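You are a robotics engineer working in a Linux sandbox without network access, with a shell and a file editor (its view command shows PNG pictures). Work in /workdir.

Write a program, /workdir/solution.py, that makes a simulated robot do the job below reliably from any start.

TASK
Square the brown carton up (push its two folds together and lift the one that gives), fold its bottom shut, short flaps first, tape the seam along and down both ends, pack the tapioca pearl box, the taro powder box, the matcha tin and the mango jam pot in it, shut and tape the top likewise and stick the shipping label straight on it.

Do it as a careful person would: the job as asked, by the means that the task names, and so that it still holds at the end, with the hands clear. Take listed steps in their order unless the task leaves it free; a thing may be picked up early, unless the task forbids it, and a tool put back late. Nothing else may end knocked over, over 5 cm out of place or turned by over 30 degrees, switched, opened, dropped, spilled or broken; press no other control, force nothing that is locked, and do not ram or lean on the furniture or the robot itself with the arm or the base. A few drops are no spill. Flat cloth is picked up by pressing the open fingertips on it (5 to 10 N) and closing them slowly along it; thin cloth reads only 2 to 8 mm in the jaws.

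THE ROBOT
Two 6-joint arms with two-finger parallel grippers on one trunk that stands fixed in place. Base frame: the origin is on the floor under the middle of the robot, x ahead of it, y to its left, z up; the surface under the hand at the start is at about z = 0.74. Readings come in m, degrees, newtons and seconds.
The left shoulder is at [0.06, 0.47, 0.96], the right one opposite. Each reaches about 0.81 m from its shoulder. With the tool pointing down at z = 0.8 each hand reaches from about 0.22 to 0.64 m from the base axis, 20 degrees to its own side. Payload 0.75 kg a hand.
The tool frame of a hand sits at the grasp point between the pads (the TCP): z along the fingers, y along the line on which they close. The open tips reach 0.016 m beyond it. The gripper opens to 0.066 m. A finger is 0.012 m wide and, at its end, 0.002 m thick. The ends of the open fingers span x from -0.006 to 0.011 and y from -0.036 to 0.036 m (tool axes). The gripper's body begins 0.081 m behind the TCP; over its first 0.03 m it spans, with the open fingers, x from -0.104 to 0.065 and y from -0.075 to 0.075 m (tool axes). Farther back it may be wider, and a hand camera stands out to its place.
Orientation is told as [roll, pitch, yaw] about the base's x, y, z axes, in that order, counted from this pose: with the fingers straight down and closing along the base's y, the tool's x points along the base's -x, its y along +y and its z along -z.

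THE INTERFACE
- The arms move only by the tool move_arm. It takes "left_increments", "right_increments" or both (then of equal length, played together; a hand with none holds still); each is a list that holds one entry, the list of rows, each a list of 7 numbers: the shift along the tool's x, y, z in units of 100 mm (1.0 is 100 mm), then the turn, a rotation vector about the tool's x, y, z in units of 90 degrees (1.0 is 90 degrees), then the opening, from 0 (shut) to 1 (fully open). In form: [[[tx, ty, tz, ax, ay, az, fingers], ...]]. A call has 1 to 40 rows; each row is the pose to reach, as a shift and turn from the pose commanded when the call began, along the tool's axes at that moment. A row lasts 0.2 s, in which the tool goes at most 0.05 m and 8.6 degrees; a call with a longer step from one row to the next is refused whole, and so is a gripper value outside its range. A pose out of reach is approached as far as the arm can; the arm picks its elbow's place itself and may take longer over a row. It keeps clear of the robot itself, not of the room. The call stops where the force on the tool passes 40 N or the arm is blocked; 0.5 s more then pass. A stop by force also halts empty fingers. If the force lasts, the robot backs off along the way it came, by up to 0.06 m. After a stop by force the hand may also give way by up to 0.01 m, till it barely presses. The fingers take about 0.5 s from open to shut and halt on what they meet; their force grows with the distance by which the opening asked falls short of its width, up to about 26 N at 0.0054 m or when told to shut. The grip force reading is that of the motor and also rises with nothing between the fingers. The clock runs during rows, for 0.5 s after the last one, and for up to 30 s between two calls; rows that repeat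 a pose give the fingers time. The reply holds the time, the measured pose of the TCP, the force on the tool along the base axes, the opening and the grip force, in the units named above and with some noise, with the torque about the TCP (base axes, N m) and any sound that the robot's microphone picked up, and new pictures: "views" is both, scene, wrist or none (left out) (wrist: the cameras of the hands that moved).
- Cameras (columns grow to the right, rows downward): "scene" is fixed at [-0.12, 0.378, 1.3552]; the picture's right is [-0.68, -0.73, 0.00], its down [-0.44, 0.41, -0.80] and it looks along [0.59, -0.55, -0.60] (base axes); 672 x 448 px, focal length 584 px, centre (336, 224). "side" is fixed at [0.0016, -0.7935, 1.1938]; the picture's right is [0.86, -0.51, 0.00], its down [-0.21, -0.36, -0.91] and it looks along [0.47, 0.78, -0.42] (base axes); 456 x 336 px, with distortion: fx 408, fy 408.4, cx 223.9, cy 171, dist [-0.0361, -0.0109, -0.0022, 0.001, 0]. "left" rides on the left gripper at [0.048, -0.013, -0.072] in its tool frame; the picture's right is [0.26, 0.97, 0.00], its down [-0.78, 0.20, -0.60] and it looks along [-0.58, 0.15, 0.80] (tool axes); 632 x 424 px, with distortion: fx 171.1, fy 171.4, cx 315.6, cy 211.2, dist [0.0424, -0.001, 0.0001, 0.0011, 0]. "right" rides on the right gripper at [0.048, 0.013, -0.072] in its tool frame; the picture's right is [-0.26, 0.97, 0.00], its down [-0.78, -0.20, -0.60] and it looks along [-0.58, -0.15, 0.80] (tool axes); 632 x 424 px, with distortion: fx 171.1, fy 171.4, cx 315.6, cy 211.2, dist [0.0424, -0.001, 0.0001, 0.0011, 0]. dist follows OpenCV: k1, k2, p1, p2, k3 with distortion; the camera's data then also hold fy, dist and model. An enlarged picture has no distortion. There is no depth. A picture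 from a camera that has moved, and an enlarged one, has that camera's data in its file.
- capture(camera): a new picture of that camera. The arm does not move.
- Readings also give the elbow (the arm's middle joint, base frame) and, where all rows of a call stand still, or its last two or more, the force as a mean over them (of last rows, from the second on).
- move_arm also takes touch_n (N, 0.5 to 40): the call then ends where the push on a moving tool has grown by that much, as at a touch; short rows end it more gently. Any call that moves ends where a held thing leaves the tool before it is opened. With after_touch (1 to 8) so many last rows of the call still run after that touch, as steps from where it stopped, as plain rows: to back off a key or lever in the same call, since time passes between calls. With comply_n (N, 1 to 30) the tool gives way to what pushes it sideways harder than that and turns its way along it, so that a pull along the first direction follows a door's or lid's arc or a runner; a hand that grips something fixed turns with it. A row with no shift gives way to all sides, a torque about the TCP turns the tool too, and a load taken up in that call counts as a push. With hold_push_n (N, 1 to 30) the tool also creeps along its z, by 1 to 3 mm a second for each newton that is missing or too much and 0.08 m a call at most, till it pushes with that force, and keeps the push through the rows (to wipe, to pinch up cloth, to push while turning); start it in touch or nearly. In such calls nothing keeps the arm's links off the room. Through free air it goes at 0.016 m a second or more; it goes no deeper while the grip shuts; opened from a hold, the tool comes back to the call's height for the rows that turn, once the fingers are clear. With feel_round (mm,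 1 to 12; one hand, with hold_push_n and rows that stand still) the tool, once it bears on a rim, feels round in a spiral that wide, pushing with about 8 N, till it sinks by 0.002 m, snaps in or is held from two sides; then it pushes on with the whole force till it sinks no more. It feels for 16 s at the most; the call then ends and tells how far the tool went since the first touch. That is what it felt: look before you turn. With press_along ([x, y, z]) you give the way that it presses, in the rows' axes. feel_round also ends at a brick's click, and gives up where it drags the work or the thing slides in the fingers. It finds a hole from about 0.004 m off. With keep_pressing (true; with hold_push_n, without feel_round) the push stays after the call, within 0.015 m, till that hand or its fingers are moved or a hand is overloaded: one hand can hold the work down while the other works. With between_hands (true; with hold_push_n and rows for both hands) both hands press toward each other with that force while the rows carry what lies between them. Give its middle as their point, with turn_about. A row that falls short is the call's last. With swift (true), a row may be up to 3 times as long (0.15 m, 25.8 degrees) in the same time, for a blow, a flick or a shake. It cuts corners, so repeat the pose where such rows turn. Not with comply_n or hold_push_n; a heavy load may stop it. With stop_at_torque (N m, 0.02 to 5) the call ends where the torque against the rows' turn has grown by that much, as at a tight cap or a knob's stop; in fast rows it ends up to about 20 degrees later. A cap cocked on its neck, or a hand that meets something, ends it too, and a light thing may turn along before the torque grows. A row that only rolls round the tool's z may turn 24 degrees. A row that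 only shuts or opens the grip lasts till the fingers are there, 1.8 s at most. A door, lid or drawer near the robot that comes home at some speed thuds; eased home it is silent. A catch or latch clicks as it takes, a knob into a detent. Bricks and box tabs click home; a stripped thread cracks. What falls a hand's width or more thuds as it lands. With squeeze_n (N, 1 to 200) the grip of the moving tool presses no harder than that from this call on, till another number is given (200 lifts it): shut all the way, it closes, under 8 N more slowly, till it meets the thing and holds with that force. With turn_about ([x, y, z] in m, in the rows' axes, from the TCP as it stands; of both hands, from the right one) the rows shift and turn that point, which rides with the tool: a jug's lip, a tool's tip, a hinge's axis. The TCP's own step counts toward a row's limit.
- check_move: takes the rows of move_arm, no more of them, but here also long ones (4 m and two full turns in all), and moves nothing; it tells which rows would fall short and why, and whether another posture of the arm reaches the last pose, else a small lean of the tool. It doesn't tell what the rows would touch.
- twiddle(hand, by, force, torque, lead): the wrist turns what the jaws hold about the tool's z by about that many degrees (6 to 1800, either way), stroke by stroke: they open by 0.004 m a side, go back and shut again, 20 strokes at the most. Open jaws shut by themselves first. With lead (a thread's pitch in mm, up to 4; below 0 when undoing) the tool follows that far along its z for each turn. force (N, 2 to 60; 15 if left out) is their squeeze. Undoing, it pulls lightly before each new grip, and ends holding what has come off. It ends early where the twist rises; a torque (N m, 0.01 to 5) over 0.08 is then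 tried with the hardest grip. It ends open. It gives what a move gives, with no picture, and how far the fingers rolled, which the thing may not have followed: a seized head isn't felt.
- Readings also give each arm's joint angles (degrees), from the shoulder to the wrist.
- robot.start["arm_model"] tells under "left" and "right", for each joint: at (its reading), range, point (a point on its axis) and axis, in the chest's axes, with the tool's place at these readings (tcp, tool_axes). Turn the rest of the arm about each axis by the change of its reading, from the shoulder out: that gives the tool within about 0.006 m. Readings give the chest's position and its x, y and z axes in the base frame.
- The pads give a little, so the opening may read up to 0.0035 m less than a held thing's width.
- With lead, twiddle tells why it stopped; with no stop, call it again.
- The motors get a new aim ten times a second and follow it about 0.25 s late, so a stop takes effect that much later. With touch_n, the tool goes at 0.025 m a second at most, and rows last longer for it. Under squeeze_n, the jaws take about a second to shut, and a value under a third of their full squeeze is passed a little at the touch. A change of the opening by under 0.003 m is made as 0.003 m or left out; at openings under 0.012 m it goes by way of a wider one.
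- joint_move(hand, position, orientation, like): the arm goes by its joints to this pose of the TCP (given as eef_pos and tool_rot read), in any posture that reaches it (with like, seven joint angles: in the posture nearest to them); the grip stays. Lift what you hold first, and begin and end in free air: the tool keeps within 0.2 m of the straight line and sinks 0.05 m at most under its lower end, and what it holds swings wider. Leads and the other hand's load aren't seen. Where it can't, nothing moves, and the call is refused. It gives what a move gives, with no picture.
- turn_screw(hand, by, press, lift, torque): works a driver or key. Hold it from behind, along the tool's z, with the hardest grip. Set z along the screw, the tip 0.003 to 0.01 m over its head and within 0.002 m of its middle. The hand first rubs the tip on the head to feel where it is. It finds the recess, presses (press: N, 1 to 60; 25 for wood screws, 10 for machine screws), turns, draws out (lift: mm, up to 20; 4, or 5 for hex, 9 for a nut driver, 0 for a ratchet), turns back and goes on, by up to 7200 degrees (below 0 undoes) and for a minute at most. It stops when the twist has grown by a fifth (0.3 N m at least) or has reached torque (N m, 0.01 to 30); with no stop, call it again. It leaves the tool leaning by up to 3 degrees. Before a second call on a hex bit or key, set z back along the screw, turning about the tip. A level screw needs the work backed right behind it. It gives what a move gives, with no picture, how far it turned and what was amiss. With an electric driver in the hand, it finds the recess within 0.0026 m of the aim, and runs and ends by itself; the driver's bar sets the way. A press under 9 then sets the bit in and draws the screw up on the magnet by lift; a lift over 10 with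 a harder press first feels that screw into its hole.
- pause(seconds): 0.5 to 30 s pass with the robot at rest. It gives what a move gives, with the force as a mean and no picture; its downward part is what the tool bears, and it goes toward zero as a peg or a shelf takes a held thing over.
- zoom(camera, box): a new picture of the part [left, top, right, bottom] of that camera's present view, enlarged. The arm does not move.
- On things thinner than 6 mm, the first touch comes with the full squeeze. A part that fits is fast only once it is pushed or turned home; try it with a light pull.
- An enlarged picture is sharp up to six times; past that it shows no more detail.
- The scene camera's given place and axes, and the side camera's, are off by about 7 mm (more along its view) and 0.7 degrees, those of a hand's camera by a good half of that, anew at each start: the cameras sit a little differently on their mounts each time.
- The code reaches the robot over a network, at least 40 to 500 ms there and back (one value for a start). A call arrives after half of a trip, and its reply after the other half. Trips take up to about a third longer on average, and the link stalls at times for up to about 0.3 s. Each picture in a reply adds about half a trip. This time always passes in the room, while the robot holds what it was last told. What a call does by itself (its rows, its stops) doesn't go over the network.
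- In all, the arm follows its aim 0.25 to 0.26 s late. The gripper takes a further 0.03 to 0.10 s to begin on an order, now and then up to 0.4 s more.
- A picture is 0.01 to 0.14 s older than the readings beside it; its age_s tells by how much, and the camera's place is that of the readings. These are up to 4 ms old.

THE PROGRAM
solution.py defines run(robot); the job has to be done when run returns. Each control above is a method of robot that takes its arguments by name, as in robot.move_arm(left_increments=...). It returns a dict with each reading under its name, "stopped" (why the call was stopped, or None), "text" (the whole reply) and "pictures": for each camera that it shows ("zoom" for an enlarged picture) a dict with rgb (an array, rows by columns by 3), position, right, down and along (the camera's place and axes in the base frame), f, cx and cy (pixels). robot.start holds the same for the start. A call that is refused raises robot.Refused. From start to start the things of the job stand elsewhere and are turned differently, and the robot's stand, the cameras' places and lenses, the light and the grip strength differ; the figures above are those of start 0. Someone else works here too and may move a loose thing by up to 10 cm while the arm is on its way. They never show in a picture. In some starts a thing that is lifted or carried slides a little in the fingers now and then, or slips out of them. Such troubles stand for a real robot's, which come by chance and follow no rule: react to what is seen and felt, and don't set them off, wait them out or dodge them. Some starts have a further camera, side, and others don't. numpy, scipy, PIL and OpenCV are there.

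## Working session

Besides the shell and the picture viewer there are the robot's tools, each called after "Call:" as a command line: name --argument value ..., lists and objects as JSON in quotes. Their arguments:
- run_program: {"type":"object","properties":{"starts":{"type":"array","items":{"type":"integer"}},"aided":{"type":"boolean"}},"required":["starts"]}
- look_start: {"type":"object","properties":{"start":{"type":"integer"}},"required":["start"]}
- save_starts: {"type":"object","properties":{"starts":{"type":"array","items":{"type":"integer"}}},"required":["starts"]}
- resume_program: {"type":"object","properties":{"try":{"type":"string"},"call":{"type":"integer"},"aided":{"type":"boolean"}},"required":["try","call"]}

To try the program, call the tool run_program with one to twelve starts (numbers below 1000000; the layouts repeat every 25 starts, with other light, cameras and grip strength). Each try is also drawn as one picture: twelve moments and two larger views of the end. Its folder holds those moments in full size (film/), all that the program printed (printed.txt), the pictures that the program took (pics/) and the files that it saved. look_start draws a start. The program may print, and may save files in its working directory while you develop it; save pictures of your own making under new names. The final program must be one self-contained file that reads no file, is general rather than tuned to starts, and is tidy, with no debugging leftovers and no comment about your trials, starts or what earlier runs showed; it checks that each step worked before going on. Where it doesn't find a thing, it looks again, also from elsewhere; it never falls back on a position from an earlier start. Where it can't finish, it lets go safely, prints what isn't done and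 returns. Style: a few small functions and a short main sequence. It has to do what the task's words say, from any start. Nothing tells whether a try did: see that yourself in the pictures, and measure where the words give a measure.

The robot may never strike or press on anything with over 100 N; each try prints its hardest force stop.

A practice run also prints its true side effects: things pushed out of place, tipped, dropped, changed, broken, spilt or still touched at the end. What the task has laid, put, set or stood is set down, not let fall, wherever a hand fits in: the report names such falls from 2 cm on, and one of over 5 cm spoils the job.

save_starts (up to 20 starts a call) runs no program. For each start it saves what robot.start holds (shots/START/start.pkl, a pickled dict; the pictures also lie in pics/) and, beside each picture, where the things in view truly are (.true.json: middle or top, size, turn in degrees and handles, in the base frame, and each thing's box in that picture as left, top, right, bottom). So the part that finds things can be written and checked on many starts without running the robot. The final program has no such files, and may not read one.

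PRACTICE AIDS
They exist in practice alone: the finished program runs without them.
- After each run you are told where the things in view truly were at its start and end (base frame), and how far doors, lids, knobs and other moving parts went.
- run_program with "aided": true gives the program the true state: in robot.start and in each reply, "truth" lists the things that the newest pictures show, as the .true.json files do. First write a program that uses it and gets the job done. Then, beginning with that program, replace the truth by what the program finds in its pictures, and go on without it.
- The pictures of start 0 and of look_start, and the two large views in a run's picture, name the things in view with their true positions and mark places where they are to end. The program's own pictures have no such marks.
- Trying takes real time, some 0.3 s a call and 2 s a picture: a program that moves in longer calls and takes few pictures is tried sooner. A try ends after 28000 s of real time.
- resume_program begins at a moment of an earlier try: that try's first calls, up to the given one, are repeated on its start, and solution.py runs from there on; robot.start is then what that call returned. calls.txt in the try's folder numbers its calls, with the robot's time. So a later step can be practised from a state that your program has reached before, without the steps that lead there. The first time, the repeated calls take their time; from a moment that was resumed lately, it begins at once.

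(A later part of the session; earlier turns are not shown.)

```bash
cd /workdir && cat src/a_motion.py
```

```text
import re
from itertools import product

import cv2
import numpy as np
from scipy.ndimage import (binary_closing, binary_opening, distance_transform_edt, gaussian_filter1d,
                           map_coordinates, uniform_filter1d)
from scipy.spatial.transform import Rotation

X, Y, Z = np.eye(3)
TABLE = 0.74
DOWN = np.diag([-1.0, 1.0, -1.0])       # fingers straight down, closing along y
TIP = 0.016                             # from the grasp point to the fingertips
OPEN = 0.066


class Failed(Exception):
    """A step did not work."""


# ---------------------------------------------------------------- geometry

def vec(*v):
    return np.array(v, float)


def unit(v):
    return np.asarray(v, float) / np.linalg.norm(v)


def wrap(degrees, period=360):
    return (degrees + period / 2) % period - period / 2


def turn(axis, degrees):
    a = np.radians(degrees)
    k = np.array([[0, -axis[2], axis[1]], [axis[2], 0, -axis[0]], [-axis[1], axis[0], 0]])
    return np.eye(3) + np.sin(a) * k + (1 - np.cos(a)) * k @ k


def rotvec(rot):
    return Rotation.from_matrix(rot).as_rotvec()


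def rotmat(v):
    return Rotation.from_rotvec(v).as_matrix()


def heading(v):
    return np.degrees(np.arctan2(v[1], v[0]))


def level(azimuth):
    return turn(Z, azimuth)[:, 0]


def tool(azimuth, lean=0.0, roll=0.0):
    """Fingers leaning from straight down toward an azimuth; at roll 0 the camera is underneath."""
    return turn(Z, azimuth) @ turn(Y, -lean) @ DOWN @ turn(Z, roll)


def between(starts, ends, step):
    """Even steps from each start pose to its end pose; a radian of turn counts as 0.25 m."""
    legs = [(p0, r0, p1 - p0, rotvec(r1 @ r0.T)) for (p0, r0), (p1, r1) in zip(starts, ends)]
    length = max(max(np.linalg.norm(shift), 0.25 * np.linalg.norm(spin)) for *_, shift, spin in legs)
    count = max(1, int(np.ceil(length / step)))
    return [[(pos + t * shift, rotmat(t * spin) @ rot) for pos, rot, shift, spin in legs]
            for t in np.arange(1, count + 1) / count]


# ---------------------------------------------------------------- arms

SHOULDER = {'left': vec(0.06, 0.47, 0.96), 'right': vec(0.06, -0.47, 0.96)}
UPPER, KINK, FORE, HAND = 0.3059, 11.31, 0.3, 0.1997
LIMITS = np.array([[-175, 175], [-104, 70], [20, 178], [-175, 175], [5, 126], [-175, 175]])
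FLANGE = np.array([[0, 0, 1], [0, 1, 0], [-1, 0, 0.0]])
DROOP = vec(0, 0.15, 0.09, 0.2, 0.2, 0)             # degrees per N m of the arm's weight
STIFFNESS = vec(1.2, 5.5, 5.5, 1.2, 1.2, 0.15)       # N m per degree
FRICTION = vec(0.14, 0.8, 0.5, 0.3, 0.3, 0.2)       # degrees by which a joint stops short
LEVERS = np.radians([0.3, 0.3, 0.25, 0.15, 0.15, 0.15])     # metres of travel per degree, roughly
GRIPPER = [(0, -0.055, -0.085, 0.026), (0, 0, -0.09, 0.034), (0, 0.055, -0.085, 0.026), (0.05, 0, -0.075, 0.022),
           (-0.085, 0, -0.105, 0.032), (-0.045, 0, -0.125, 0.025), (0, 0, -0.14, 0.036)]
FINGER = [(0.002, 0.009, 0.007), (0.007, -0.012, 0.012), (0.015, -0.042, 0.02)]


def chain(side, q):
    """Forward kinematics: points and axes of the joints, and the tool's position and axes."""
    s = -1 if side == 'left' else 1
    waist = turn(Z, s * q[0])
    elbow = SHOULDER[side] + UPPER * (waist @ turn(Y, q[1] + KINK))[:, 2]
    fore = waist @ turn(Y, q[1] + q[2] - 90) @ turn(X, s * q[3])
    wrist = elbow + FORE * fore[:, 0]
    hand = fore @ turn(Y, q[4]) @ turn(X, s * q[5])
    points = np.array([SHOULDER[side], SHOULDER[side], elbow, wrist, wrist, wrist])
    axes = np.array([s * Z, waist[:, 1], waist[:, 1], s * fore[:, 0], fore[:, 1], s * hand[:, 0]])
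    return points, axes, wrist + HAND * hand[:, 0], hand @ FLANGE


def posture(side, pos, rot):
    """Inverse kinematics, with the arm stretched if the pose is too far."""
    s = -1 if side == 'left' else 1
    w = pos - HAND * rot[:, 2] - SHOULDER[side]
    d = np.clip(np.linalg.norm(w), 0.02, UPPER + FORE)
    lift = np.arccos(min(1, (UPPER ** 2 + d * d - FORE ** 2) / (2 * UPPER * d)))
    q1 = np.degrees(np.arctan2(np.hypot(w[0], w[1]), w[2]) - lift) - KINK
    q2 = np.degrees(np.arccos(min(1, (d * d - UPPER ** 2 - FORE ** 2) / (2 * UPPER * FORE)))) + KINK
    m = (turn(Z, heading(w)) @ turn(Y, q1 + q2 - 90)).T @ rot @ FLANGE.T
    q3, q4, q5 = np.degrees([np.arctan2(m[1, 0], -m[2, 0]), np.arccos(np.clip(m[0, 0], -1, 1)),
                             np.arctan2(m[0, 1], m[0, 2])])
    return vec(s * heading(w), q1, q2, s * q3, q4, s * q5)


def margin(q):
    """Degrees left to the nearest end of a joint's range."""
    return min((q - LIMITS[:, 0]).min(), (LIMITS[:, 1] - q).min())


def weight_torques(side, q):
    points, axes, _, rot = chain(side, q)
    shoulder, elbow, wrist = points[1:4]
    masses = [(0.8, 0.3 * shoulder + 0.7 * elbow, 1), (0.73, 0.38 * elbow + 0.62 * wrist, 2),
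              (0.87, wrist + 0.1 * rot[:, 2] - 0.017 * rot[:, 0], 5)]
    return sum((np.cross(c - points, -9.8 * m * Z) * axes).sum(1) * (np.arange(6) <= last)
               for m, c, last in masses)


def balls(side, q, width, load=()):
    """The forearm, the hand and its load as balls: rows of x, y, z, radius."""
    points, _, pos, rot = chain(side, q)
    fingers = [(0, s * (width / 2 + out), z, r) for s in (-1, 1) for out, z, r in FINGER]
    hand = np.array(GRIPPER + fingers + list(load))
    hand[:, :3] = pos + hand[:, :3] @ rot.T
    return np.vstack([hand, np.column_stack([np.linspace(points[2], points[3], 7), np.full(7, 0.04)])])


def box(centre, axes, size):
    return np.asarray(centre, float), axes, np.asarray(size) / 2


FIXTURES = [box((0.5, 0, TABLE - 0.1), np.eye(3), (2, 3, 0.2)),         # the table
            box((0, 0, 0.66), np.eye(3), (0.34, 1.24, 0.38)),           # the robot's stand
            box((0.9, -0.2, 0.88), np.eye(3), (0.4, 0.7, 0.28))]        # the back of the table, with the leaflet
NOTHING = np.array([[9.0, 9, 9, 0]])


class Room:
    """Boxes and balls to keep clear of."""

    def __init__(self, boxes, others=NOTHING):
        self.centres, self.axes, self.halves = map(np.array, zip(*boxes))
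        self.others = others

    def clearance(self, own):
        over = np.abs(np.einsum('bkj,kji->bki', own[:, None, :3] - self.centres, self.axes)) - self.halves
        to_boxes = np.linalg.norm(np.maximum(over, 0), axis=2) + np.minimum(over.max(2), 0)
        to_others = np.linalg.norm(own[:, None, :3] - self.others[:, :3], axis=2) - self.others[:, 3]
        return (np.minimum(to_boxes.min(1), to_others.min(1)) - own[:, 3]).min()


def route(clearance, start, goal):
    """Joint angles along a short way that keeps clear, by way of up to two random postures."""
    def steps(corners):
        return np.vstack([np.linspace(a, b, 2 + int(np.abs(b - a) @ LEVERS / 0.035))[1:]
                          for a, b in zip(corners, corners[1:])])

    def free(way):
        ends = [(start, clearance(start)), (goal, clearance(goal))]
        return all(clearance(q) > min(0.03, *(c - 0.003 + 0.15 * np.abs(q - end) @ LEVERS for end, c in ends))
                   for q in way[random.permutation(len(way))])

    if margin(goal) < 0:
        raise Failed('a pose is out of reach')
    random = np.random.default_rng(0)
    if free(steps([start, goal])):
        return steps([start, goal])
    for spread in (8, 14, 20, 30, 45):
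        ways = []
        for count in (1, 2) * 120:
            vias = [start + (goal - start) * t + spread * (random.normal(size=6) - vec(0, 0.7, 0.3, 0, 0, 0))
                    for t in np.sort(random.random(count))]
            if min(map(margin, vias)) > 8:
                ways.append(steps([start, *vias, goal]))
        for way in sorted(ways, key=len):
            if free(way):
                return way
    raise Failed('there is no free way for an arm')


class Arm:
    """One arm. Its poses are true poses: the joints' offsets, droop and friction are allowed for."""

    def __init__(self, side, reading):
        self.side = side
        self.base = np.zeros(3)             # true minus given place of its shoulder, in mm
        self.offset = np.zeros(6)           # true minus read joint angles
        self.mount = np.zeros(6)            # true minus given camera pose: mm and degrees in the tool's axes
        self.table = None                   # the table's colour in its camera
        self.slack = np.zeros(6)            # the way in which each joint moved last
        self.load = []                      # balls round the thing in the hand
        self.weight = 0.0, np.zeros(3)      # its weight and its middle, in the tool's axes
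        self.point = TIP * Z                # where the tool pushes, in its own axes
        self.read(reading)
        self.grip = 1.0
        self.lost = False                   # whether the pose last commanded is uncertain
        self.restart()

    def read(self, reading):
        self.q = np.delete(reading[self.side + '_joint angles'], 2)
        self.width = reading[self.side + '_width']
        self.force = np.array(reading[self.side + '_wrist_force'])

    def tool_at(self, q):
        pos, rot = chain(self.side, q)[2:]
        return pos + self.base / 1000, rot

    def joints_for(self, pos, rot):
        return posture(self.side, pos - self.base / 1000, rot)

    def pose(self):
        return self.tool_at(self.q + self.offset)

    def balls(self, q=None, grip=None):
        own = balls(self.side, self.aim_q if q is None else q, max(self.width, OPEN * (grip or 0)), self.load)
        return own + np.r_[self.base / 1000, 0]

    def restart(self):
        """Go on from where the arm is."""
        self.push = np.zeros(3)             # the force that the tool is to exert
        self.aim = self.pose()
        self.aim_q = self.q + self.offset
        self.sent = self.command(self.aim_q)

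    def command(self, q):
        points, axes, pos, rot = chain(self.side, q)
        weight, middle = self.weight
        torques = sum((np.cross(pos + rot @ at - points, force) * axes).sum(1)
                      for at, force in ((self.point, self.push), (middle, weight * Z)))
        motor = (q - self.offset - DROOP * weight_torques(self.side, q) + FRICTION * self.slack
                 + torques / STIFFNESS)
        return chain(self.side, motor)[2:]

    def advance(self, pos, rot):
        """Make a pose the aim and give the command that leads there."""
        q = self.joints_for(pos, rot)
        self.slack = np.clip(self.slack + wrap(q - self.aim_q) / 0.4, -1, 1)
        self.aim, self.aim_q = (pos, rot), q
        return self.command(q)


class Rig:
    """The robot: moves its arms and takes pictures."""

    def __init__(self, robot):
        self.robot = robot
        self.left, self.right = Arm('left', robot.start), Arm('right', robot.start)
        self.arms = self.left, self.right
        self.places = {}                    # name: where it was seen last
        self.things = {}                    # name: boxes that the arms keep clear of
        self.spare = None                   # a map of the room that there is on the table

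    def call(self, name, **arguments):
        reply = getattr(self.robot, name)(**arguments)
        if 'left_width' in reply:
            self.left.read(reply)
            self.right.read(reply)
        return reply

    @staticmethod
    def heard(reply, sound):
        return sum(line.count(sound) for line in reply['text'].splitlines() if line.startswith('heard'))

    def other(self, arm):
        return self.left if arm is self.right else self.right

    def boxes(self, *without):
        return [b for name, boxes in self.things.items() if name not in without for b in boxes]

    def ease(self, arm, poses, *without):
        """From 0 to 1, how well the arm can take these poses; below 0 it can't."""
        postures = [arm.joints_for(*pose[:2]) for pose in poses]
        joints = (min(map(margin, postures)) - 8) / 20
        if joints < 0:
            return joints
        room = Room(FIXTURES[1:2] + self.boxes(*without))
        return min(1, joints, room.clearance(arm.balls(postures[0], 1)) / 0.015)

    def anchor(self, arm):
        """Moves are told relative to the last command; one absolute move makes that command known again."""
        pos, rot = arm.sent
        try:
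            self.call('joint_move', hand=arm.side, position=pos.tolist(), like=np.insert(arm.q, 2, 0).tolist(),
                      orientation=Rotation.from_matrix(rot @ DOWN.T).as_euler('xyz', degrees=True).tolist())
            arm.lost = False
        except self.robot.Refused:
            pass

    def travel(self, arm, pos, rot, grip=None, **options):
        """Go through free air, round the things that are known."""
        if arm.lost:
            self.anchor(arm)
        room = Room(FIXTURES + self.boxes(), self.other(arm).balls())
        way = route(lambda q: room.clearance(arm.balls(q, grip)), arm.aim_q, arm.joints_for(pos, rot))
        return self.move({arm: [(*arm.tool_at(q), grip) for q in way]}, step=0.035, **options)

    def move(self, paths, step=0.025, **options):
        """Follow {arm: [(position, axes, opening), ...]}; None keeps a value. Gives the last reply."""
        arms = list(paths)
        rows = [[arm.sent + (arm.grip,) for arm in arms]]
        for goals in zip(*paths.values()):
            ends = []
            for arm, (pos, rot, grip) in zip(arms, goals):
                ends.append((arm.aim[0] if pos is None else pos, arm.aim[1] if rot is None else rot))
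                arm.grip = arm.grip if grip is None else grip
            for poses in between([arm.aim for arm in arms], ends, step):
                commands = [arm.advance(*pose) for arm, pose in zip(arms, poses)]
                rows += [[pose + (arm.grip,) for arm, pose in zip(arms, part)]
                         for part in between([row[:2] for row in rows[-1]], commands, 0.035)]
        for first in range(1, len(rows), 40):
            increments = {}
            for arm, part in zip(arms, zip(*rows[first:first + 40])):
                pos, rot = arm.sent
                increments[arm.side + '_increments'] = [[
                    [*(rot.T @ (p - pos) * 10).tolist(), *(rotvec(rot.T @ r) * 2 / np.pi).tolist(), float(g)]
                    for p, r, g in part]]
                arm.sent = part[-1][:2]
            reply = self.call('move_arm', **increments, **options)
            self.judge(reply, arms)
        return reply

    @staticmethod
    def judge(reply, arms):
        short = [(float(m), float(d)) for m, d in re.findall(r'short by ([\d.]+) m and ([\d.]+) deg', reply['text'])]
        for arm in arms:
            arm.lost |= bool(reply['stopped'] or short)
            if reply['stopped']:
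                arm.restart()
                arm.sent = chain(arm.side, arm.q)[2:]
        if reply['stopped'] or any(m > 0.012 or d > 8 for m, d in short):
            raise Failed('an arm was stopped' if reply['stopped'] else 'a pose is out of reach')

    def go(self, arm, pos=None, rot=None, grip=None, **options):
        return self.move({arm: [(pos, rot, grip)]}, **options)

    def release(self, arms, opening, lift):
        self.move({arm: [(None, None, opening)] for arm in arms})
        self.move({arm: [(arm.aim[0] + lift * Z, None, None)] for arm in arms})
```

```bash
cd /workdir && cat src/e_flaps.py src/c_model.py
```

```text
# ---------------------------------------------------------------- the carton's flaps

def fold_short_flap(rig, rim, end, depth):
    """Pinch the flap and turn it, which can't skew the carton; then crease it with one finger."""
    arm, upright = rig.right, tool(90, 29)
    hinge = vec(end * LENGTH / 2, 0.03, -CARD)

    def bend(angle):
        return turn(Y, -end * angle)

    def pinch(angle, reach=0.056):
        return rim.pose(hinge + bend(angle) @ vec(end * CARD / 2, 0, reach), bend(angle) @ upright)

    def press(angle, lean=0, width=0.048):
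        tips = hinge + bend(angle) @ vec(end * CARD, 0, 0.056) - bend(lean) @ X * end * width / 2
        return rim.pose(tips, bend(lean) @ upright, width / OPEN)

    rig.travel(arm, *pinch(0, 0.11)[:2], 1)
    rig.move({arm: [pinch(0)]}, step=0.012)
    rig.go(arm, grip=0)
    rig.move({arm: [pinch(angle) for angle in range(8, 57, 8)]}, step=0.015)
    arm.push = rim.axes @ bend(60) @ X * -end * 4
    rig.move({arm: [pinch(57)] + [press(56 + 18 * t ** 0.7, 56 * (1 - t), 0.01 + 0.038 * min(1, 1.3 * t))
                                  for t in np.arange(1, 13) / 12]})
    arm.push = -5 * Z
    rig.move({arm: [press(angle) for angle in np.linspace(84, depth, 7)]}, step=0.012)
    rig.call('pause', seconds=12)
    arm.push = 0 * Z
    rig.move({arm: [press(angle) for angle in np.linspace(depth - 14, 62, 5)]})
    rig.go(arm, arm.aim[0] + 0.1 * Z)


def fold_short_flaps(rig, rim, depth):
    """The left hand bears on the edge of a long flap, so that the carton stays where it is."""
    pos, rot, _ = rim.pose(vec(0, 0.064, FLAP + 0.0065), tool(-80, 85))
    rig.travel(rig.left, pos + 0.03 * Z, rot, 1)
    rig.go(rig.left, pos, step=0.01)
    rig.left.push = -14 * Z
    rig.go(rig.left)
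    for end in (-1, 1):
        fold_short_flap(rig, rim, end, depth)
    rig.left.push = 0 * Z
    rig.go(rig.left, pos + 0.03 * Z)


def on_flap(side, angle, gap=CARD, reach=0.06):
    """A point on the outside of the left (1) or right (-1) long flap."""
    return side * WIDTH / 2 * Y + turn(X, side * angle) @ vec(0, side * gap, reach)


def beside(rim, side, *point, **options):
    rot, grip = (tool(-68, 74), 0) if side > 0 else (tool(90, 25), 1)
    return rim.pose(on_flap(side, *point, **options), rot, grip)


def push_long_flap(rig, rim, arm, side):
    """One hand folds the flap while the other takes up its push."""
    other = rig.other(arm)
    for angle in (0, 20, 40, 60, 80, 88):
        push = turn(X, side * angle) @ Y * -side * 7.5 * (angle > 0)
        arm.push, other.push = rim.axes @ push, rim.axes @ Y * -push[1]
        rig.move({arm: [beside(rim, side, angle)], other: [(None, None, None)]}, step=0.008)
    other.push = 0 * Z


def fold_long_flaps(rig, rim):
    """Ends with the left hand holding both flaps shut."""
    left, right = rig.left, rig.right

    def wedge(height, grip):
        return rim.pose(vec(0, -0.003, height), tool(90, 12), grip)

    def astride(angle, gap=CARD):
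        rot = tool(-40, 40)
        return rim.pose(on_flap(1, angle, gap) - 0.05 * X - OPEN / 2 * rot[:, 1], rot, 1)

    # The short flaps would jam the first long one: the right fingers spread between them and hold them down.
    rig.travel(left, *beside(rim, 1, 0, 0.03))
    rig.travel(right, *wedge(0.11, 0.5))
    rig.move({right: [wedge(-0.004, 0.5)]}, step=0.015)
    rig.go(right, grip=1)
    rig.move({right: [wedge(-0.013, 1)]}, step=0.005)
    push_long_flap(rig, rim, left, 1)
    rig.go(right, grip=0.5)
    rig.move({right: [wedge(0.11, 0.5)]})
    rig.travel(right, *beside(rim, -1, 0, 0.03))
    left.push = 0 * Z
    rig.move({left: [beside(rim, 1, *point) for point in
                     ((75,), (60,), (45,), (20, 0.01), (0, 0.02, 0.02), (0, 0.015, -0.012), (0, 0.005, -0.012))]})
    push_long_flap(rig, rim, right, -1)
    right.push = -12 * Z
    rig.move({left: [beside(rim, 1, 0, 0.03, -0.012), beside(rim, 1, 0, 0.025, 0.05), astride(40, 0.02)],
              right: [beside(rim, -1, 90)] * 3})
    left.push = -6 * Z
    rig.move({left: [astride(angle) for angle in range(50, 91, 10)]}, step=0.01)
    left.push, right.push = -18 * Z, 0 * Z
    rig.go(left)
    rig.move({right: [beside(rim, -1, 90, 0.05, 0.01)]})


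# ---------------------------------------------------------------- the things

LENGTH, WIDTH, HEIGHT, FLAP, CARD = 0.24, 0.17, 0.1, 0.0865, 0.0035
GOODS = {'tapioca pearl box': (0.095, 0.052, 0.04), 'taro powder box': (0.085, 0.05, 0.036),
         'matcha tin': (0.054, 0.054, 0.041), 'mango jam pot': (0.054, 0.054, 0.041)}
STRAIGHT, SHORT_FOLDED, SHUT = (0, 0, 0, 0), (82, 0, 82, 0), (90, 90, 90, 90)     # far, left, near, right flap
STANCES = {                             # the carton's axes, the height of its middle, and its lower flaps
    'lying': (np.column_stack([-Y, Z, -X]), CARD, STRAIGHT),
    'on its flaps': (np.eye(3), 0.137, STRAIGHT),
    'on its end': (turn(Y, -90), 0.1235, SHUT),
    'upright': (np.eye(3), 0.054, SHUT),
}


class Place:
    """A level frame. Poses in it are given by the fingertips."""

    def __init__(self, centre, yaw):
        self.centre, self.yaw, self.axes = np.array(centre, float), yaw, turn(Z, yaw)

    def at(self, *point):
        return self.centre + self.axes @ point

    def shifted(self, *point):
        return Place(self.at(*point), self.yaw)

    def toward(self, other, share):
        return Place(self.centre + (other.centre - self.centre) * share, self.yaw + (other.yaw - self.yaw) * share)

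    def near(self, other, metres, degrees):
        return np.linalg.norm(self.centre - other.centre) < metres and abs(self.yaw - other.yaw) < degrees

    def pose(self, tips, rot, grip=None):
        return self.at(*(tips - TIP * rot[:, 2])), self.axes @ rot, grip

    def numbers(self):
        return np.r_[self.centre[:2] * 1000, self.yaw]


def spot(numbers):
    """The place on the table that a model's first three numbers tell."""
    return Place((numbers[0] / 1000, numbers[1] / 1000, TABLE), numbers[2])


def placed(boxes, origin, axes):
    return [(origin + axes @ centre, axes @ own, half) for centre, own, half in boxes]


def carton_boxes(stance, place, angle, top, bottom):
    """Walls and flaps. The place of a lying carton is the middle of the long wall on which it lies."""
    boxes, short = [], level(angle)
    walls = [(X * LENGTH, short, WIDTH), (short * WIDTH, -X, LENGTH),
             (-X * LENGTH, -short, WIDTH), (-short * WIDTH, X, LENGTH)]
    for k, (across, along, length) in enumerate(walls):
        out = vec(along[1], -along[0], 0)
        middle, hinge = (across + CARD * out) / 2, HEIGHT / 2 + (0.0005 if k % 2 else -0.003)
        boxes.append(box(middle, np.column_stack([along, out, Z]), (length, CARD, 2 * hinge)))
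        for side, bend in ((1, top[k]), (-1, bottom[k])):
            axes = turn(along, -side * bend) @ np.column_stack([along, out, side * Z])
            boxes.append(box(middle + side * hinge * Z + axes[:, 2] * FLAP / 2, axes, (length - 0.004, CARD, FLAP)))
    axes, height, _ = STANCES[stance]
    middle = height * Z + (stance == 'lying') * axes @ short * WIDTH / 2
    return placed(boxes, place.at(*middle), place.axes @ axes)


def carton_model(stance, place, angle=90, top=STRAIGHT):
    """Its numbers are the place, the angle of the corners and the bends of the upper and lower flaps."""
    def build(n):
        return [(carton_boxes(stance, spot(n), n[3], n[4:8], n[8:]), 'card', 'table white cream slate purple green')]
    return Model(build, (*place.numbers(), angle, *top, *STANCES[stance][2]), (20, 20, 10, 10, *[5] * 4, *[2] * 4))


def flat_model(place):
    return Model(lambda n: [(carton_boxes('lying', spot(n), 2, STRAIGHT, STRAIGHT), 'card', 'table')],
                 place.numbers(), (50, 50, 20))


def disc(centre, radius, thickness, count=8):
    size = 2 * radius * 0.995, 2 * radius * np.tan(np.pi / count / 2), thickness
    return [box(centre, turn(Z, a), size) for a in np.arange(count) * 180 / count]


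def block(size, colours, middle=(0, 0)):
    return [box((*middle, size[2] / 2), np.eye(3), size)], colours, 'table card'


def pot(colour):
    return [(disc((0, 0, 0.035), 0.027, 0.012), colour, 'table card white cream'),
            (disc((0, 0, 0.0408), 0.0205, 0.0004), 'white cream', colour)]


LOOKS = {                               # each thing's parts, and the yaws at which to seek it
    'tapioca pearl box': ([block(GOODS['tapioca pearl box'], 'cream white')], range(0, 180, 6)),
    'taro powder box': ([block(GOODS['taro powder box'], 'purple')], range(0, 180, 6)),
    'matcha tin': (pot('green'), [0]),
    'mango jam pot': (pot('orange'), [0]),
    'label': ([([box((0, 0, 0.075), np.eye(3), (0.114, 0.076, 0.0004))], 'white cream', 'slate black table'),
               block((0.118, 0.12, 0.074), 'slate', (0.026, 0))], range(-60, 61, 6)),
    'tape gun': ([([box((0, 0, 0.029), np.eye(3), (0.127, 0.0195, 0.0325))], 'red', 'table card white'),
                  (disc((0.1245, 0.0265, 0.029), 0.0528, 0.053, 12), 'orange', 'table card white'),
                  (disc((0.1245, 0.0265, 0.055), 0.0377, 0.0004, 12), 'red', 'orange')], range(-180, 180, 4)),
}


def thing_model(name, place):
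    def build(numbers):
        at = spot(numbers)
        return [(placed(boxes, at.centre + (place.centre[2] - TABLE) * Z, at.axes), *colours)
                for boxes, *colours in LOOKS[name][0]]
    return Model(build, place.numbers(), (20, 20, 20), 0.008)


def solid(name, place):
    """The boxes that a thing fills."""
    if name == 'tape gun':
        boxes = [*LOOKS[name][0][0][0], *disc((0.1245, 0.0265, 0.029), 0.053, 0.058, 4),
                 box((0.195, -0.018, 0.029), np.eye(3), (0.095, 0.06, 0.058))]
    elif name in GOODS and GOODS[name][0] == GOODS[name][1]:
        boxes = disc((0, 0, 0.0205), 0.027, 0.041, 4)
    else:
        boxes = [b for part in LOOKS[name][0] for b in part[0]]
    return placed(boxes, place.centre, place.axes)
```

```bash
cd /workdir && cat src/b_camera.py src/c_search.py
```

```text
# ---------------------------------------------------------------- cameras

PIXEL = 1 / 171                         # radians
CELL = 0.004
AREA = (0.16, 0.76), (-0.78, 0.5)       # the part of the table on which things may be
ARM_ERRORS = {'base': vec(5, 2.5, 2.5), 'offset': vec(1, 0.5, 0.5, 3, 2, 3), 'mount': vec(3, 3, 4, 0.4, 0.4, 0.4)}
COLOURS = {                             # log red/green, log blue/green and log green, against the table's
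    'black': ((0.11, 0.1, -1.6), (0.15, 0.15, 0.35)),
    'table': ((0, 0, -0.15), (0.05, 0.055, 0.45)),
    'card': ((0.33, -0.21, -0.3), (0.06, 0.07, 0.55)),
    'slate': ((0.07, 0.17, -0.7), (0.05, 0.06, 0.3)),
    'white': ((0.13, 0.09, 0.3), (0.045, 0.05, 0.4)),
    'cream': ((0.17, -0.01, 0.3), (0.045, 0.045, 0.45)),
    'purple': ((0.22, 0.33, 0), (0.08, 0.09, 0.6)),
    'green': ((-0.18, -0.5, -0.5), (0.12, 0.2, 0.6)),
    'orange': ((0.53, -0.7, -0.3), (0.09, 0.25, 0.6)),
    'red': ((1.1, 0.03, -0.9), (0.25, 0.15, 0.6)),
}


def project(cam, points):
    d = np.asarray(points) - cam['position']
    depth = np.maximum(d @ cam['along'], 1e-3)
    x, y = d @ cam['right'] / depth, d @ cam['down'] / depth
    if 'dist' in cam:
        k1, k2, p1, p2, _ = cam['dist']
        r2 = np.minimum(x * x + y * y, 8)
        scale = 1 + k1 * r2 + k2 * r2 * r2
        x, y = (x * scale + 2 * p1 * x * y + p2 * (r2 + 2 * x * x),
                y * scale + p1 * (r2 + 2 * y * y) + 2 * p2 * x * y)
    return np.stack([cam['f'] * x + cam['cx'], cam.get('fy', cam['f']) * y + cam['cy']], -1)


class View:
    """A picture from a hand's camera, with each pixel sorted by its colour."""

    def __init__(self, arm, picture):
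        self.arm, self.q, self.cam = arm, arm.q, dict(picture)
        pos, rot = chain(arm.side, arm.q)[2:]
        self.seat = rot.T @ (picture['position'] - pos)
        self.seat_axes = rot.T @ np.column_stack([picture[key] for key in ('right', 'down', 'along')])
        self.locate()
        self.rgb = picture['rgb'].astype(np.float32)
        r, g, b = np.log(cv2.GaussianBlur(self.rgb, (0, 0), 0.7) + 3).transpose(2, 0, 1)
        self.tones = np.dstack([r - g, b - g, g])
        if arm.table is None:
            tones = self.sample(self.tones, grid((0.27, 0.6), (-0.55, 0.3), TABLE)).reshape(-1, 3)
            tones = tones[tones[:, 2] > np.log(60)]
            green = tones[:, 0] + tones[:, 1] / 2
            arm.table = np.median(tones[green < np.percentile(green, 35)], axis=0)
        self.tones -= arm.table
        misfit = [np.square((self.tones - np.float32(mean)) / np.float32(spread)) @ np.ones(3, np.float32)
                  for mean, spread in COLOURS.values()]
        self.colours = np.argmin(misfit, axis=0).astype(np.uint8)
        self.colours[np.min(misfit, axis=0) > 16] = len(COLOURS)

    def locate(self):
        pos, rot = self.arm.tool_at(self.q + self.arm.offset)
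        self.eye = pos + rot @ (self.seat + self.arm.mount[:3] / 1000)
        self.axes = rot @ rotmat(np.radians(self.arm.mount[3:])) @ self.seat_axes
        self.cam.update(zip(('position', 'right', 'down', 'along'), (self.eye, *self.axes.T)))

    def sample(self, image, points, how=cv2.INTER_NEAREST):
        """The image at these points (rows by columns by 3). What is out of sight is black, like the robot."""
        return cv2.remap(image, project(self.cam, points).astype(np.float32), None, how)


def palette(names):
    return np.array([name in names.split() for name in [*COLOURS, 'other']])


def grid(xs, ys, z):
    return np.dstack(np.broadcast_arrays(np.arange(*xs, CELL)[:, None], np.arange(*ys, CELL), z))


def hits(eye, points, boxes):
    """For the rays from the eye through the points, whether they meet each of the boxes."""
    centres, axes, halves = boxes
    start = np.einsum('kj,kji->ki', eye - centres, axes)
    way = np.tensordot(points - eye, axes, (-1, 1)) + 1e-12
    middle, half = -start / way, halves / np.abs(way)
    return (middle + half).min(-1) > np.maximum((middle - half).max(-1), 0)


class Model:
    """What a thing looks like. build(numbers) gives its parts: boxes, their colours and the colours round them.
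    The numbers are millimetres and degrees; spread tells how far off they may be."""

    def __init__(self, build, numbers, spread, spacing=0.012):
        self.build, self.numbers, self.spread = build, np.array(numbers, float), np.array(spread, float)
        parts = build(self.numbers)
        self.owner = np.repeat(range(len(parts)), [len(part[0]) for part in parts])
        self.inside, self.outside = (np.array([palette(part[k]) for part in parts]) for k in (1, 2))
        counts = (2 * self.boxes(self.numbers)[2] / spacing + 0.5).astype(int)
        self.marks = np.array([(k, axis, *np.roll(((2 * t + 1) / count - 1, u, v), axis))
                               for (k, axis), count in np.ndenumerate(counts)
                               for t in range(count) for u in (-1, 1) for v in (-1, 1)])
        self.box, self.axis = self.marks[:, :2].T.astype(int)
        self.part = self.owner[self.box]

    def boxes(self, numbers):
        return [np.array(column) for column in zip(*(b for part in self.build(numbers) for b in part[0]))]

    def edges(self, numbers):
        """Marks on the boxes' edges, and the edges' directions."""
        centres, axes, halves = (column[self.box] for column in self.boxes(numbers))
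        return (centres + np.einsum('kij,kj->ki', axes, halves * self.marks[:, 2:]),
                axes[np.arange(len(axes)), :, self.axis])


def seek(views, model, yaws):
    """Try the model at every place on the table and keep the one at which its rims show their colours best."""
    here = np.r_[0, 0, 0, model.numbers[3:]]
    (points, ways), (centres, axes, halves) = model.edges(here), model.boxes(here)
    out = np.cross(ways, Z)
    out *= np.sign(((points - centres[model.box]) * out).sum(1))[:, None]
    covered = np.abs(np.einsum('pkj,kji->pki', (points + 0.004 * out)[:, None] - centres, axes)) < halves + 1e-4
    rim = (np.abs(ways[:, 2]) < 0.1) & ~(covered.all(2) & (model.owner == model.part[:, None])).any(1)
    levels = np.round(points[:, 2] / 0.008)
    layers = []
    for part, height in set(zip(model.part[rim], levels[rim])):
        own = rim & (model.part == part) & (levels == height)
        seen = np.array([view.sample(view.colours, grid(*AREA, points[own, 2].mean())) for view in views])
        for colours, shift in ((model.inside[part], -0.003), (model.outside[part], 0.005)):
            share = (colours[seen] & (seen > 0)).sum(0) / ((seen > 0).sum(0) + 0.5)
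            layers.append((share.astype(np.float32), (points + shift * out)[own],
                           own.sum() / (rim & (model.part == part)).sum(), part * 2 + (shift > 0)))
    best, size = (-1,), int(np.linalg.norm(points[:, :2], axis=1).max() / CELL) + 4
    for yaw in yaws:
        totals = np.zeros((2 * len(model.inside), *share.shape))
        for share, spots, weight, k in layers:
            kernel = np.zeros((2 * size + 1,) * 2, np.float32)
            np.add.at(kernel, tuple(np.round(turn(Z, yaw)[:2] @ spots.T / CELL).astype(int) + size), weight / len(spots))
            totals[k] += cv2.filter2D(share, -1, kernel, borderType=cv2.BORDER_CONSTANT)
        merit = np.exp(np.log(totals + 0.05).mean(0))
        best = max(best, (merit.max(), *grid(*AREA, 0)[np.unravel_index(merit.argmax(), merit.shape)][:2] * 1000, yaw))
    model.numbers[:3] = best[1:]
    return best[0]


def outline(view, model, reach):
    """Seek the model's outline within so many pixels. Gives the marks found, for each the plane through the
    eye in which it was seen, and how many marks were in sight."""
    boxes, (points, ways) = model.boxes(model.numbers), model.edges(model.numbers)
    rays = points - view.eye
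    across = np.cross(rays, ways)
    across *= PIXEL * np.linalg.norm(rays, axis=1)[:, None] / np.linalg.norm(across, axis=1)[:, None]
    across *= np.sign(((points - boxes[0][model.box]) * across).sum(1))[:, None]
    marks = np.arange(len(points))
    for shift in (0.05, 1.5, 3, -1.5):
        met = hits(view.eye, (points + shift * across)[marks], boxes) & (model.owner == model.part[marks, None])
        marks = marks[met.any(1) == (shift < 0)]
    if not len(marks):
        return marks, np.zeros((0, 3)), 0
    steps = np.arange(-reach - 3, reach + 3.1, 0.5)
    line = points[marks, None] + across[marks, None] * steps[:, None]
    seen = view.sample(view.colours, line)
    inner, outer = (uniform_filter1d(colours[model.part[marks, None], seen] * 1.0, 4)
                    for colours in (model.inside, model.outside))
    merit = inner[:, 2:-10] * outer[:, 11:-1]
    rows, k = np.arange(len(marks)), np.argmax(gaussian_filter1d(merit, 1) - 0.3 * np.abs(steps[6:-6]) / reach, 1)
    rgb = view.sample(view.rgb, line, cv2.INTER_LINEAR)[rows[:, None], k[:, None] + np.arange(13)]
    start, end = rgb[:, :3].mean(1, keepdims=True), rgb[:, -3:].mean(1, keepdims=True)
    contrast = start - end              # mostly one of hue, since a thing's rim is often shaded
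    contrast -= 0.9 * start * (contrast * start).sum(2, keepdims=True) / ((start ** 2).sum(2, keepdims=True) + 1)
    share = np.clip(((rgb - end) * contrast).sum(2) / (((start - end) * contrast).sum(2) + 1), -0.2, 1.2)
    shift = steps[k + 6] + (share[:, 2:-2].sum(1) - 4.5) / 2
    planes = np.cross(rays[marks] + across[marks] * shift[:, None], ways[marks]) @ view.axes
    good = merit[rows, k] > 0.5
    return marks[good], planes[good] / np.linalg.norm(planes[good], axis=1)[:, None], (good | (seen > 0).all(1)).sum()


def fit(views, model, reaches=(8, 4, 2, 2), arms=()):
    """Bring the model's outline onto the pictures; the errors of these arms are found along with it.
    Notes the share of the outline that agrees, in each picture and in all, and the doubt left in each number."""
    owners = [(model, 'numbers', model.numbers, model.spread)]
    owners += [(arm, key, 0 * spread, spread) for arm in arms for key, spread in ARM_ERRORS.items()]
    guess, spread = (np.concatenate([owner[k] for owner in owners]) for k in (2, 3))

    def misfit(x):
        for (owner, key, *_), part in zip(owners, np.split(x, np.cumsum([len(o[2]) for o in owners]))):
            setattr(owner, key, part)
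        for view in views if arms else ():
            view.locate()
        points = model.edges(model.numbers)[0]
        rays = np.vstack([(points[m] - view.eye) @ view.axes for view, m in zip(views, marks)])
        return (rays * np.vstack(planes)).sum(1) / np.linalg.norm(rays, axis=1) / PIXEL

    x = np.concatenate([getattr(owner, key) for owner, key, *_ in owners])
    for reach in reaches:
        marks, planes, counts = zip(*(outline(view, model, reach) for view in views))
        slopes = np.array([misfit(x + 0.01 * step) for step in np.eye(len(x))])
        errors = misfit(x)
        slopes, change = (slopes - errors).T / 0.01, np.zeros(len(x))
        for scale in np.geomspace(reach, reach / 5, 8):
            weighted = slopes.T / (1 + ((errors + slopes @ change) / scale) ** 2) / (reach / 2) ** 2
            doubt = np.linalg.inv(weighted @ slopes + np.diag(spread ** -2.0))
            change = doubt @ ((guess - x) / spread ** 2 - weighted @ errors)
        x = x + change
        agree = np.split(np.abs(misfit(x)) < 1, np.cumsum([len(m) for m in marks])[:-1])
    model.found = marks, planes
    model.shares = np.array([a.sum() / (count + 1) for a, count in zip(agree, counts)])
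    model.share = sum(map(sum, agree)) / (sum(counts) + 1)
    model.doubt = np.sqrt(np.diag(doubt))[:len(model.numbers)]


# ---------------------------------------------------------------- finding the things

LOOKOUTS = {                            # position, and azimuth, lean and roll; a hand waits at its first one
    'left': [((0.36, 0.24, 1.06), (-45, 15, 0)), ((0.5, 0.31, 1.04), (-90, 65, -130)),
             ((0.44, 0.01, 0.93), (-110, 20, 40)), ((0.28, -0.1, 1.0), (-10, 65, -170)),
             ((0.27, -0.09, 0.97), (-40, 50, -50)), ((0.28, -0.11, 1.02), (-120, 55, -170))],
    'right': [((0.36, -0.42, 1.06), (30, 15, 0)), ((0.33, -0.55, 1.0), (90, 60, 50)),
              ((0.32, -0.12, 0.95), (-40, 70, 120)), ((0.39, -0.23, 0.94), (-50, 45, -160)),
              ((0.29, 0.05, 0.93), (120, 5, 180)), ((0.51, -0.37, 0.95), (70, 60, -160))],
}


def park(rig, *arms):
    for arm in arms:
        pos, angles = LOOKOUTS[arm.side][0]
        rig.travel(arm, vec(*pos), tool(*angles))


def look(rig, arm):
    rig.call('pause', seconds=0.5)
    return View(arm, rig.call('capture', camera=arm.side)['pictures'][arm.side])


def tour(rig, arms):
    """Views from those of their lookouts to which the arms can get."""
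    for arm in arms:
        for pos, angles in LOOKOUTS[arm.side]:
            room = Room(FIXTURES + rig.boxes(), rig.other(arm).balls())
            if room.clearance(arm.balls(arm.joints_for(vec(*pos), tool(*angles)))) > 0.02:
                rig.travel(arm, vec(*pos), tool(*angles))
                yield look(rig, arm)
        park(rig, arm)


def spotted(views, model, yaws):
    """Fit the model where it is expected, or else wherever it is on the table."""
    expected = model.numbers
    for anywhere in (False, True):
        model.numbers = expected.copy()
        if anywhere:
            seek(views, model, yaws)
        fit(views, model, (16, 8, 4, 2, 2))
        if model.share > 0.5 and model.doubt[:2].max() < 2:
            return True
    model.numbers = expected
    return False


def find(rig, name, model, yaws, views, arms):
    """Look from elsewhere too, till the model fits."""
    views, more = list(views), tour(rig, arms)
    while not spotted(views, model, yaws):
        views.append(next(more, None))
        if views[-1] is None:
            raise Failed(f'the {name} is not to be seen')
    rig.places[name] = spot(model.numbers)
    return rig.places[name]


def locate(rig, name, views):
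    """Find one of the rigid things."""
    model = thing_model(name, rig.places.get(name, spot((0, 0, 0))))
    place = find(rig, name, model, LOOKS[name][1], views, {view.arm: None for view in views})
    rig.things[name] = solid(name, place)
    return place


def confirm(rig, arm, name):
    """A last look from close by, before the hand goes for a thing."""
    before, aim = rig.places[name], arm.aim
    if not locate(rig, name, [look(rig, arm)]).near(before, 0.015, 12) or arm.aim is not aim:
        raise Failed(f'the {name} is not where it was')
    return rig.places[name]


def find_carton(rig, model, arms):
    """Find the carton, which is expected to be like the model. Gives its place."""
    rig.things['carton'] = model.build(model.numbers)[0][0]
    park(rig, *arms)
    yaws = model.numbers[2] + np.arange(-45, 46, 3)
    place = find(rig, 'carton', model, yaws, [look(rig, arm) for arm in arms], arms)
    rig.things['carton'] = model.build(model.numbers)[0][0]
    return place


def inside(points, boxes, reach):
    """Whether the points lie over or under any of the boxes, or within reach of that."""
    return np.any([(np.abs((points + (centre - points)[..., 2:] * Z - centre) @ axes) < half + reach).all(-1)
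                   for centre, axes, half in boxes], axis=0)


def map_table(rig, views):
    """How far it is from each spot to the table's edge, or to a thing that is fixed or hard to reach."""
    cells, fixed = grid(*AREA, TABLE), ['label'] + [name for name in GOODS if rig.places[name].centre[0] > 0.55]
    free = np.any([palette('table')[view.sample(view.colours, cells)] for view in views], axis=0)
    free = binary_opening(free, iterations=2) | inside(cells, rig.things['carton'], 0.012)
    free = binary_closing(free | inside(cells, rig.boxes('carton', *fixed), 0.03), iterations=2)
    free &= ~inside(cells, [b for name in fixed for b in rig.things[name]], 0)
    rig.spare = CELL * distance_transform_edt(free)


def spare(rig, points):
    return map_coordinates(rig.spare, ((np.array(points)[:, :2] - np.array(AREA)[:, 0]) / CELL).T, order=1).min()


def survey(rig):
    """Learn the arms' errors from the outline of the flat carton, then find everything."""
    rig.things = {'unknown': [box((0.5, 0, TABLE), np.eye(3), (1, 1.4, 0.17)),
                              box((0.85, -0.1, 0.9), np.eye(3), (0.44, 0.9, 0.5))]}
    for _ in range(3):
        park(rig, *rig.arms)
        views, flat = list(tour(rig, rig.arms)), flat_model(spot((0, 0, 0)))
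        seek(views, flat, range(-60, 61, 3))
        fit(views, flat, (24, 12, 6, 3, 2, 2), rig.arms)
        if np.sort(flat.shares)[1] > 0.5:
            break
    else:
        raise Failed('the flat carton is not to be seen')
    for arm in rig.arms:
        arm.aim_q, arm.aim = arm.q + arm.offset, arm.pose()
    rig.things['carton'], rig.places['carton'] = flat.build(flat.numbers)[0][0], spot(flat.numbers)
    for name in LOOKS:
        locate(rig, name, views)
    del rig.things['unknown']
    map_table(rig, views)
```

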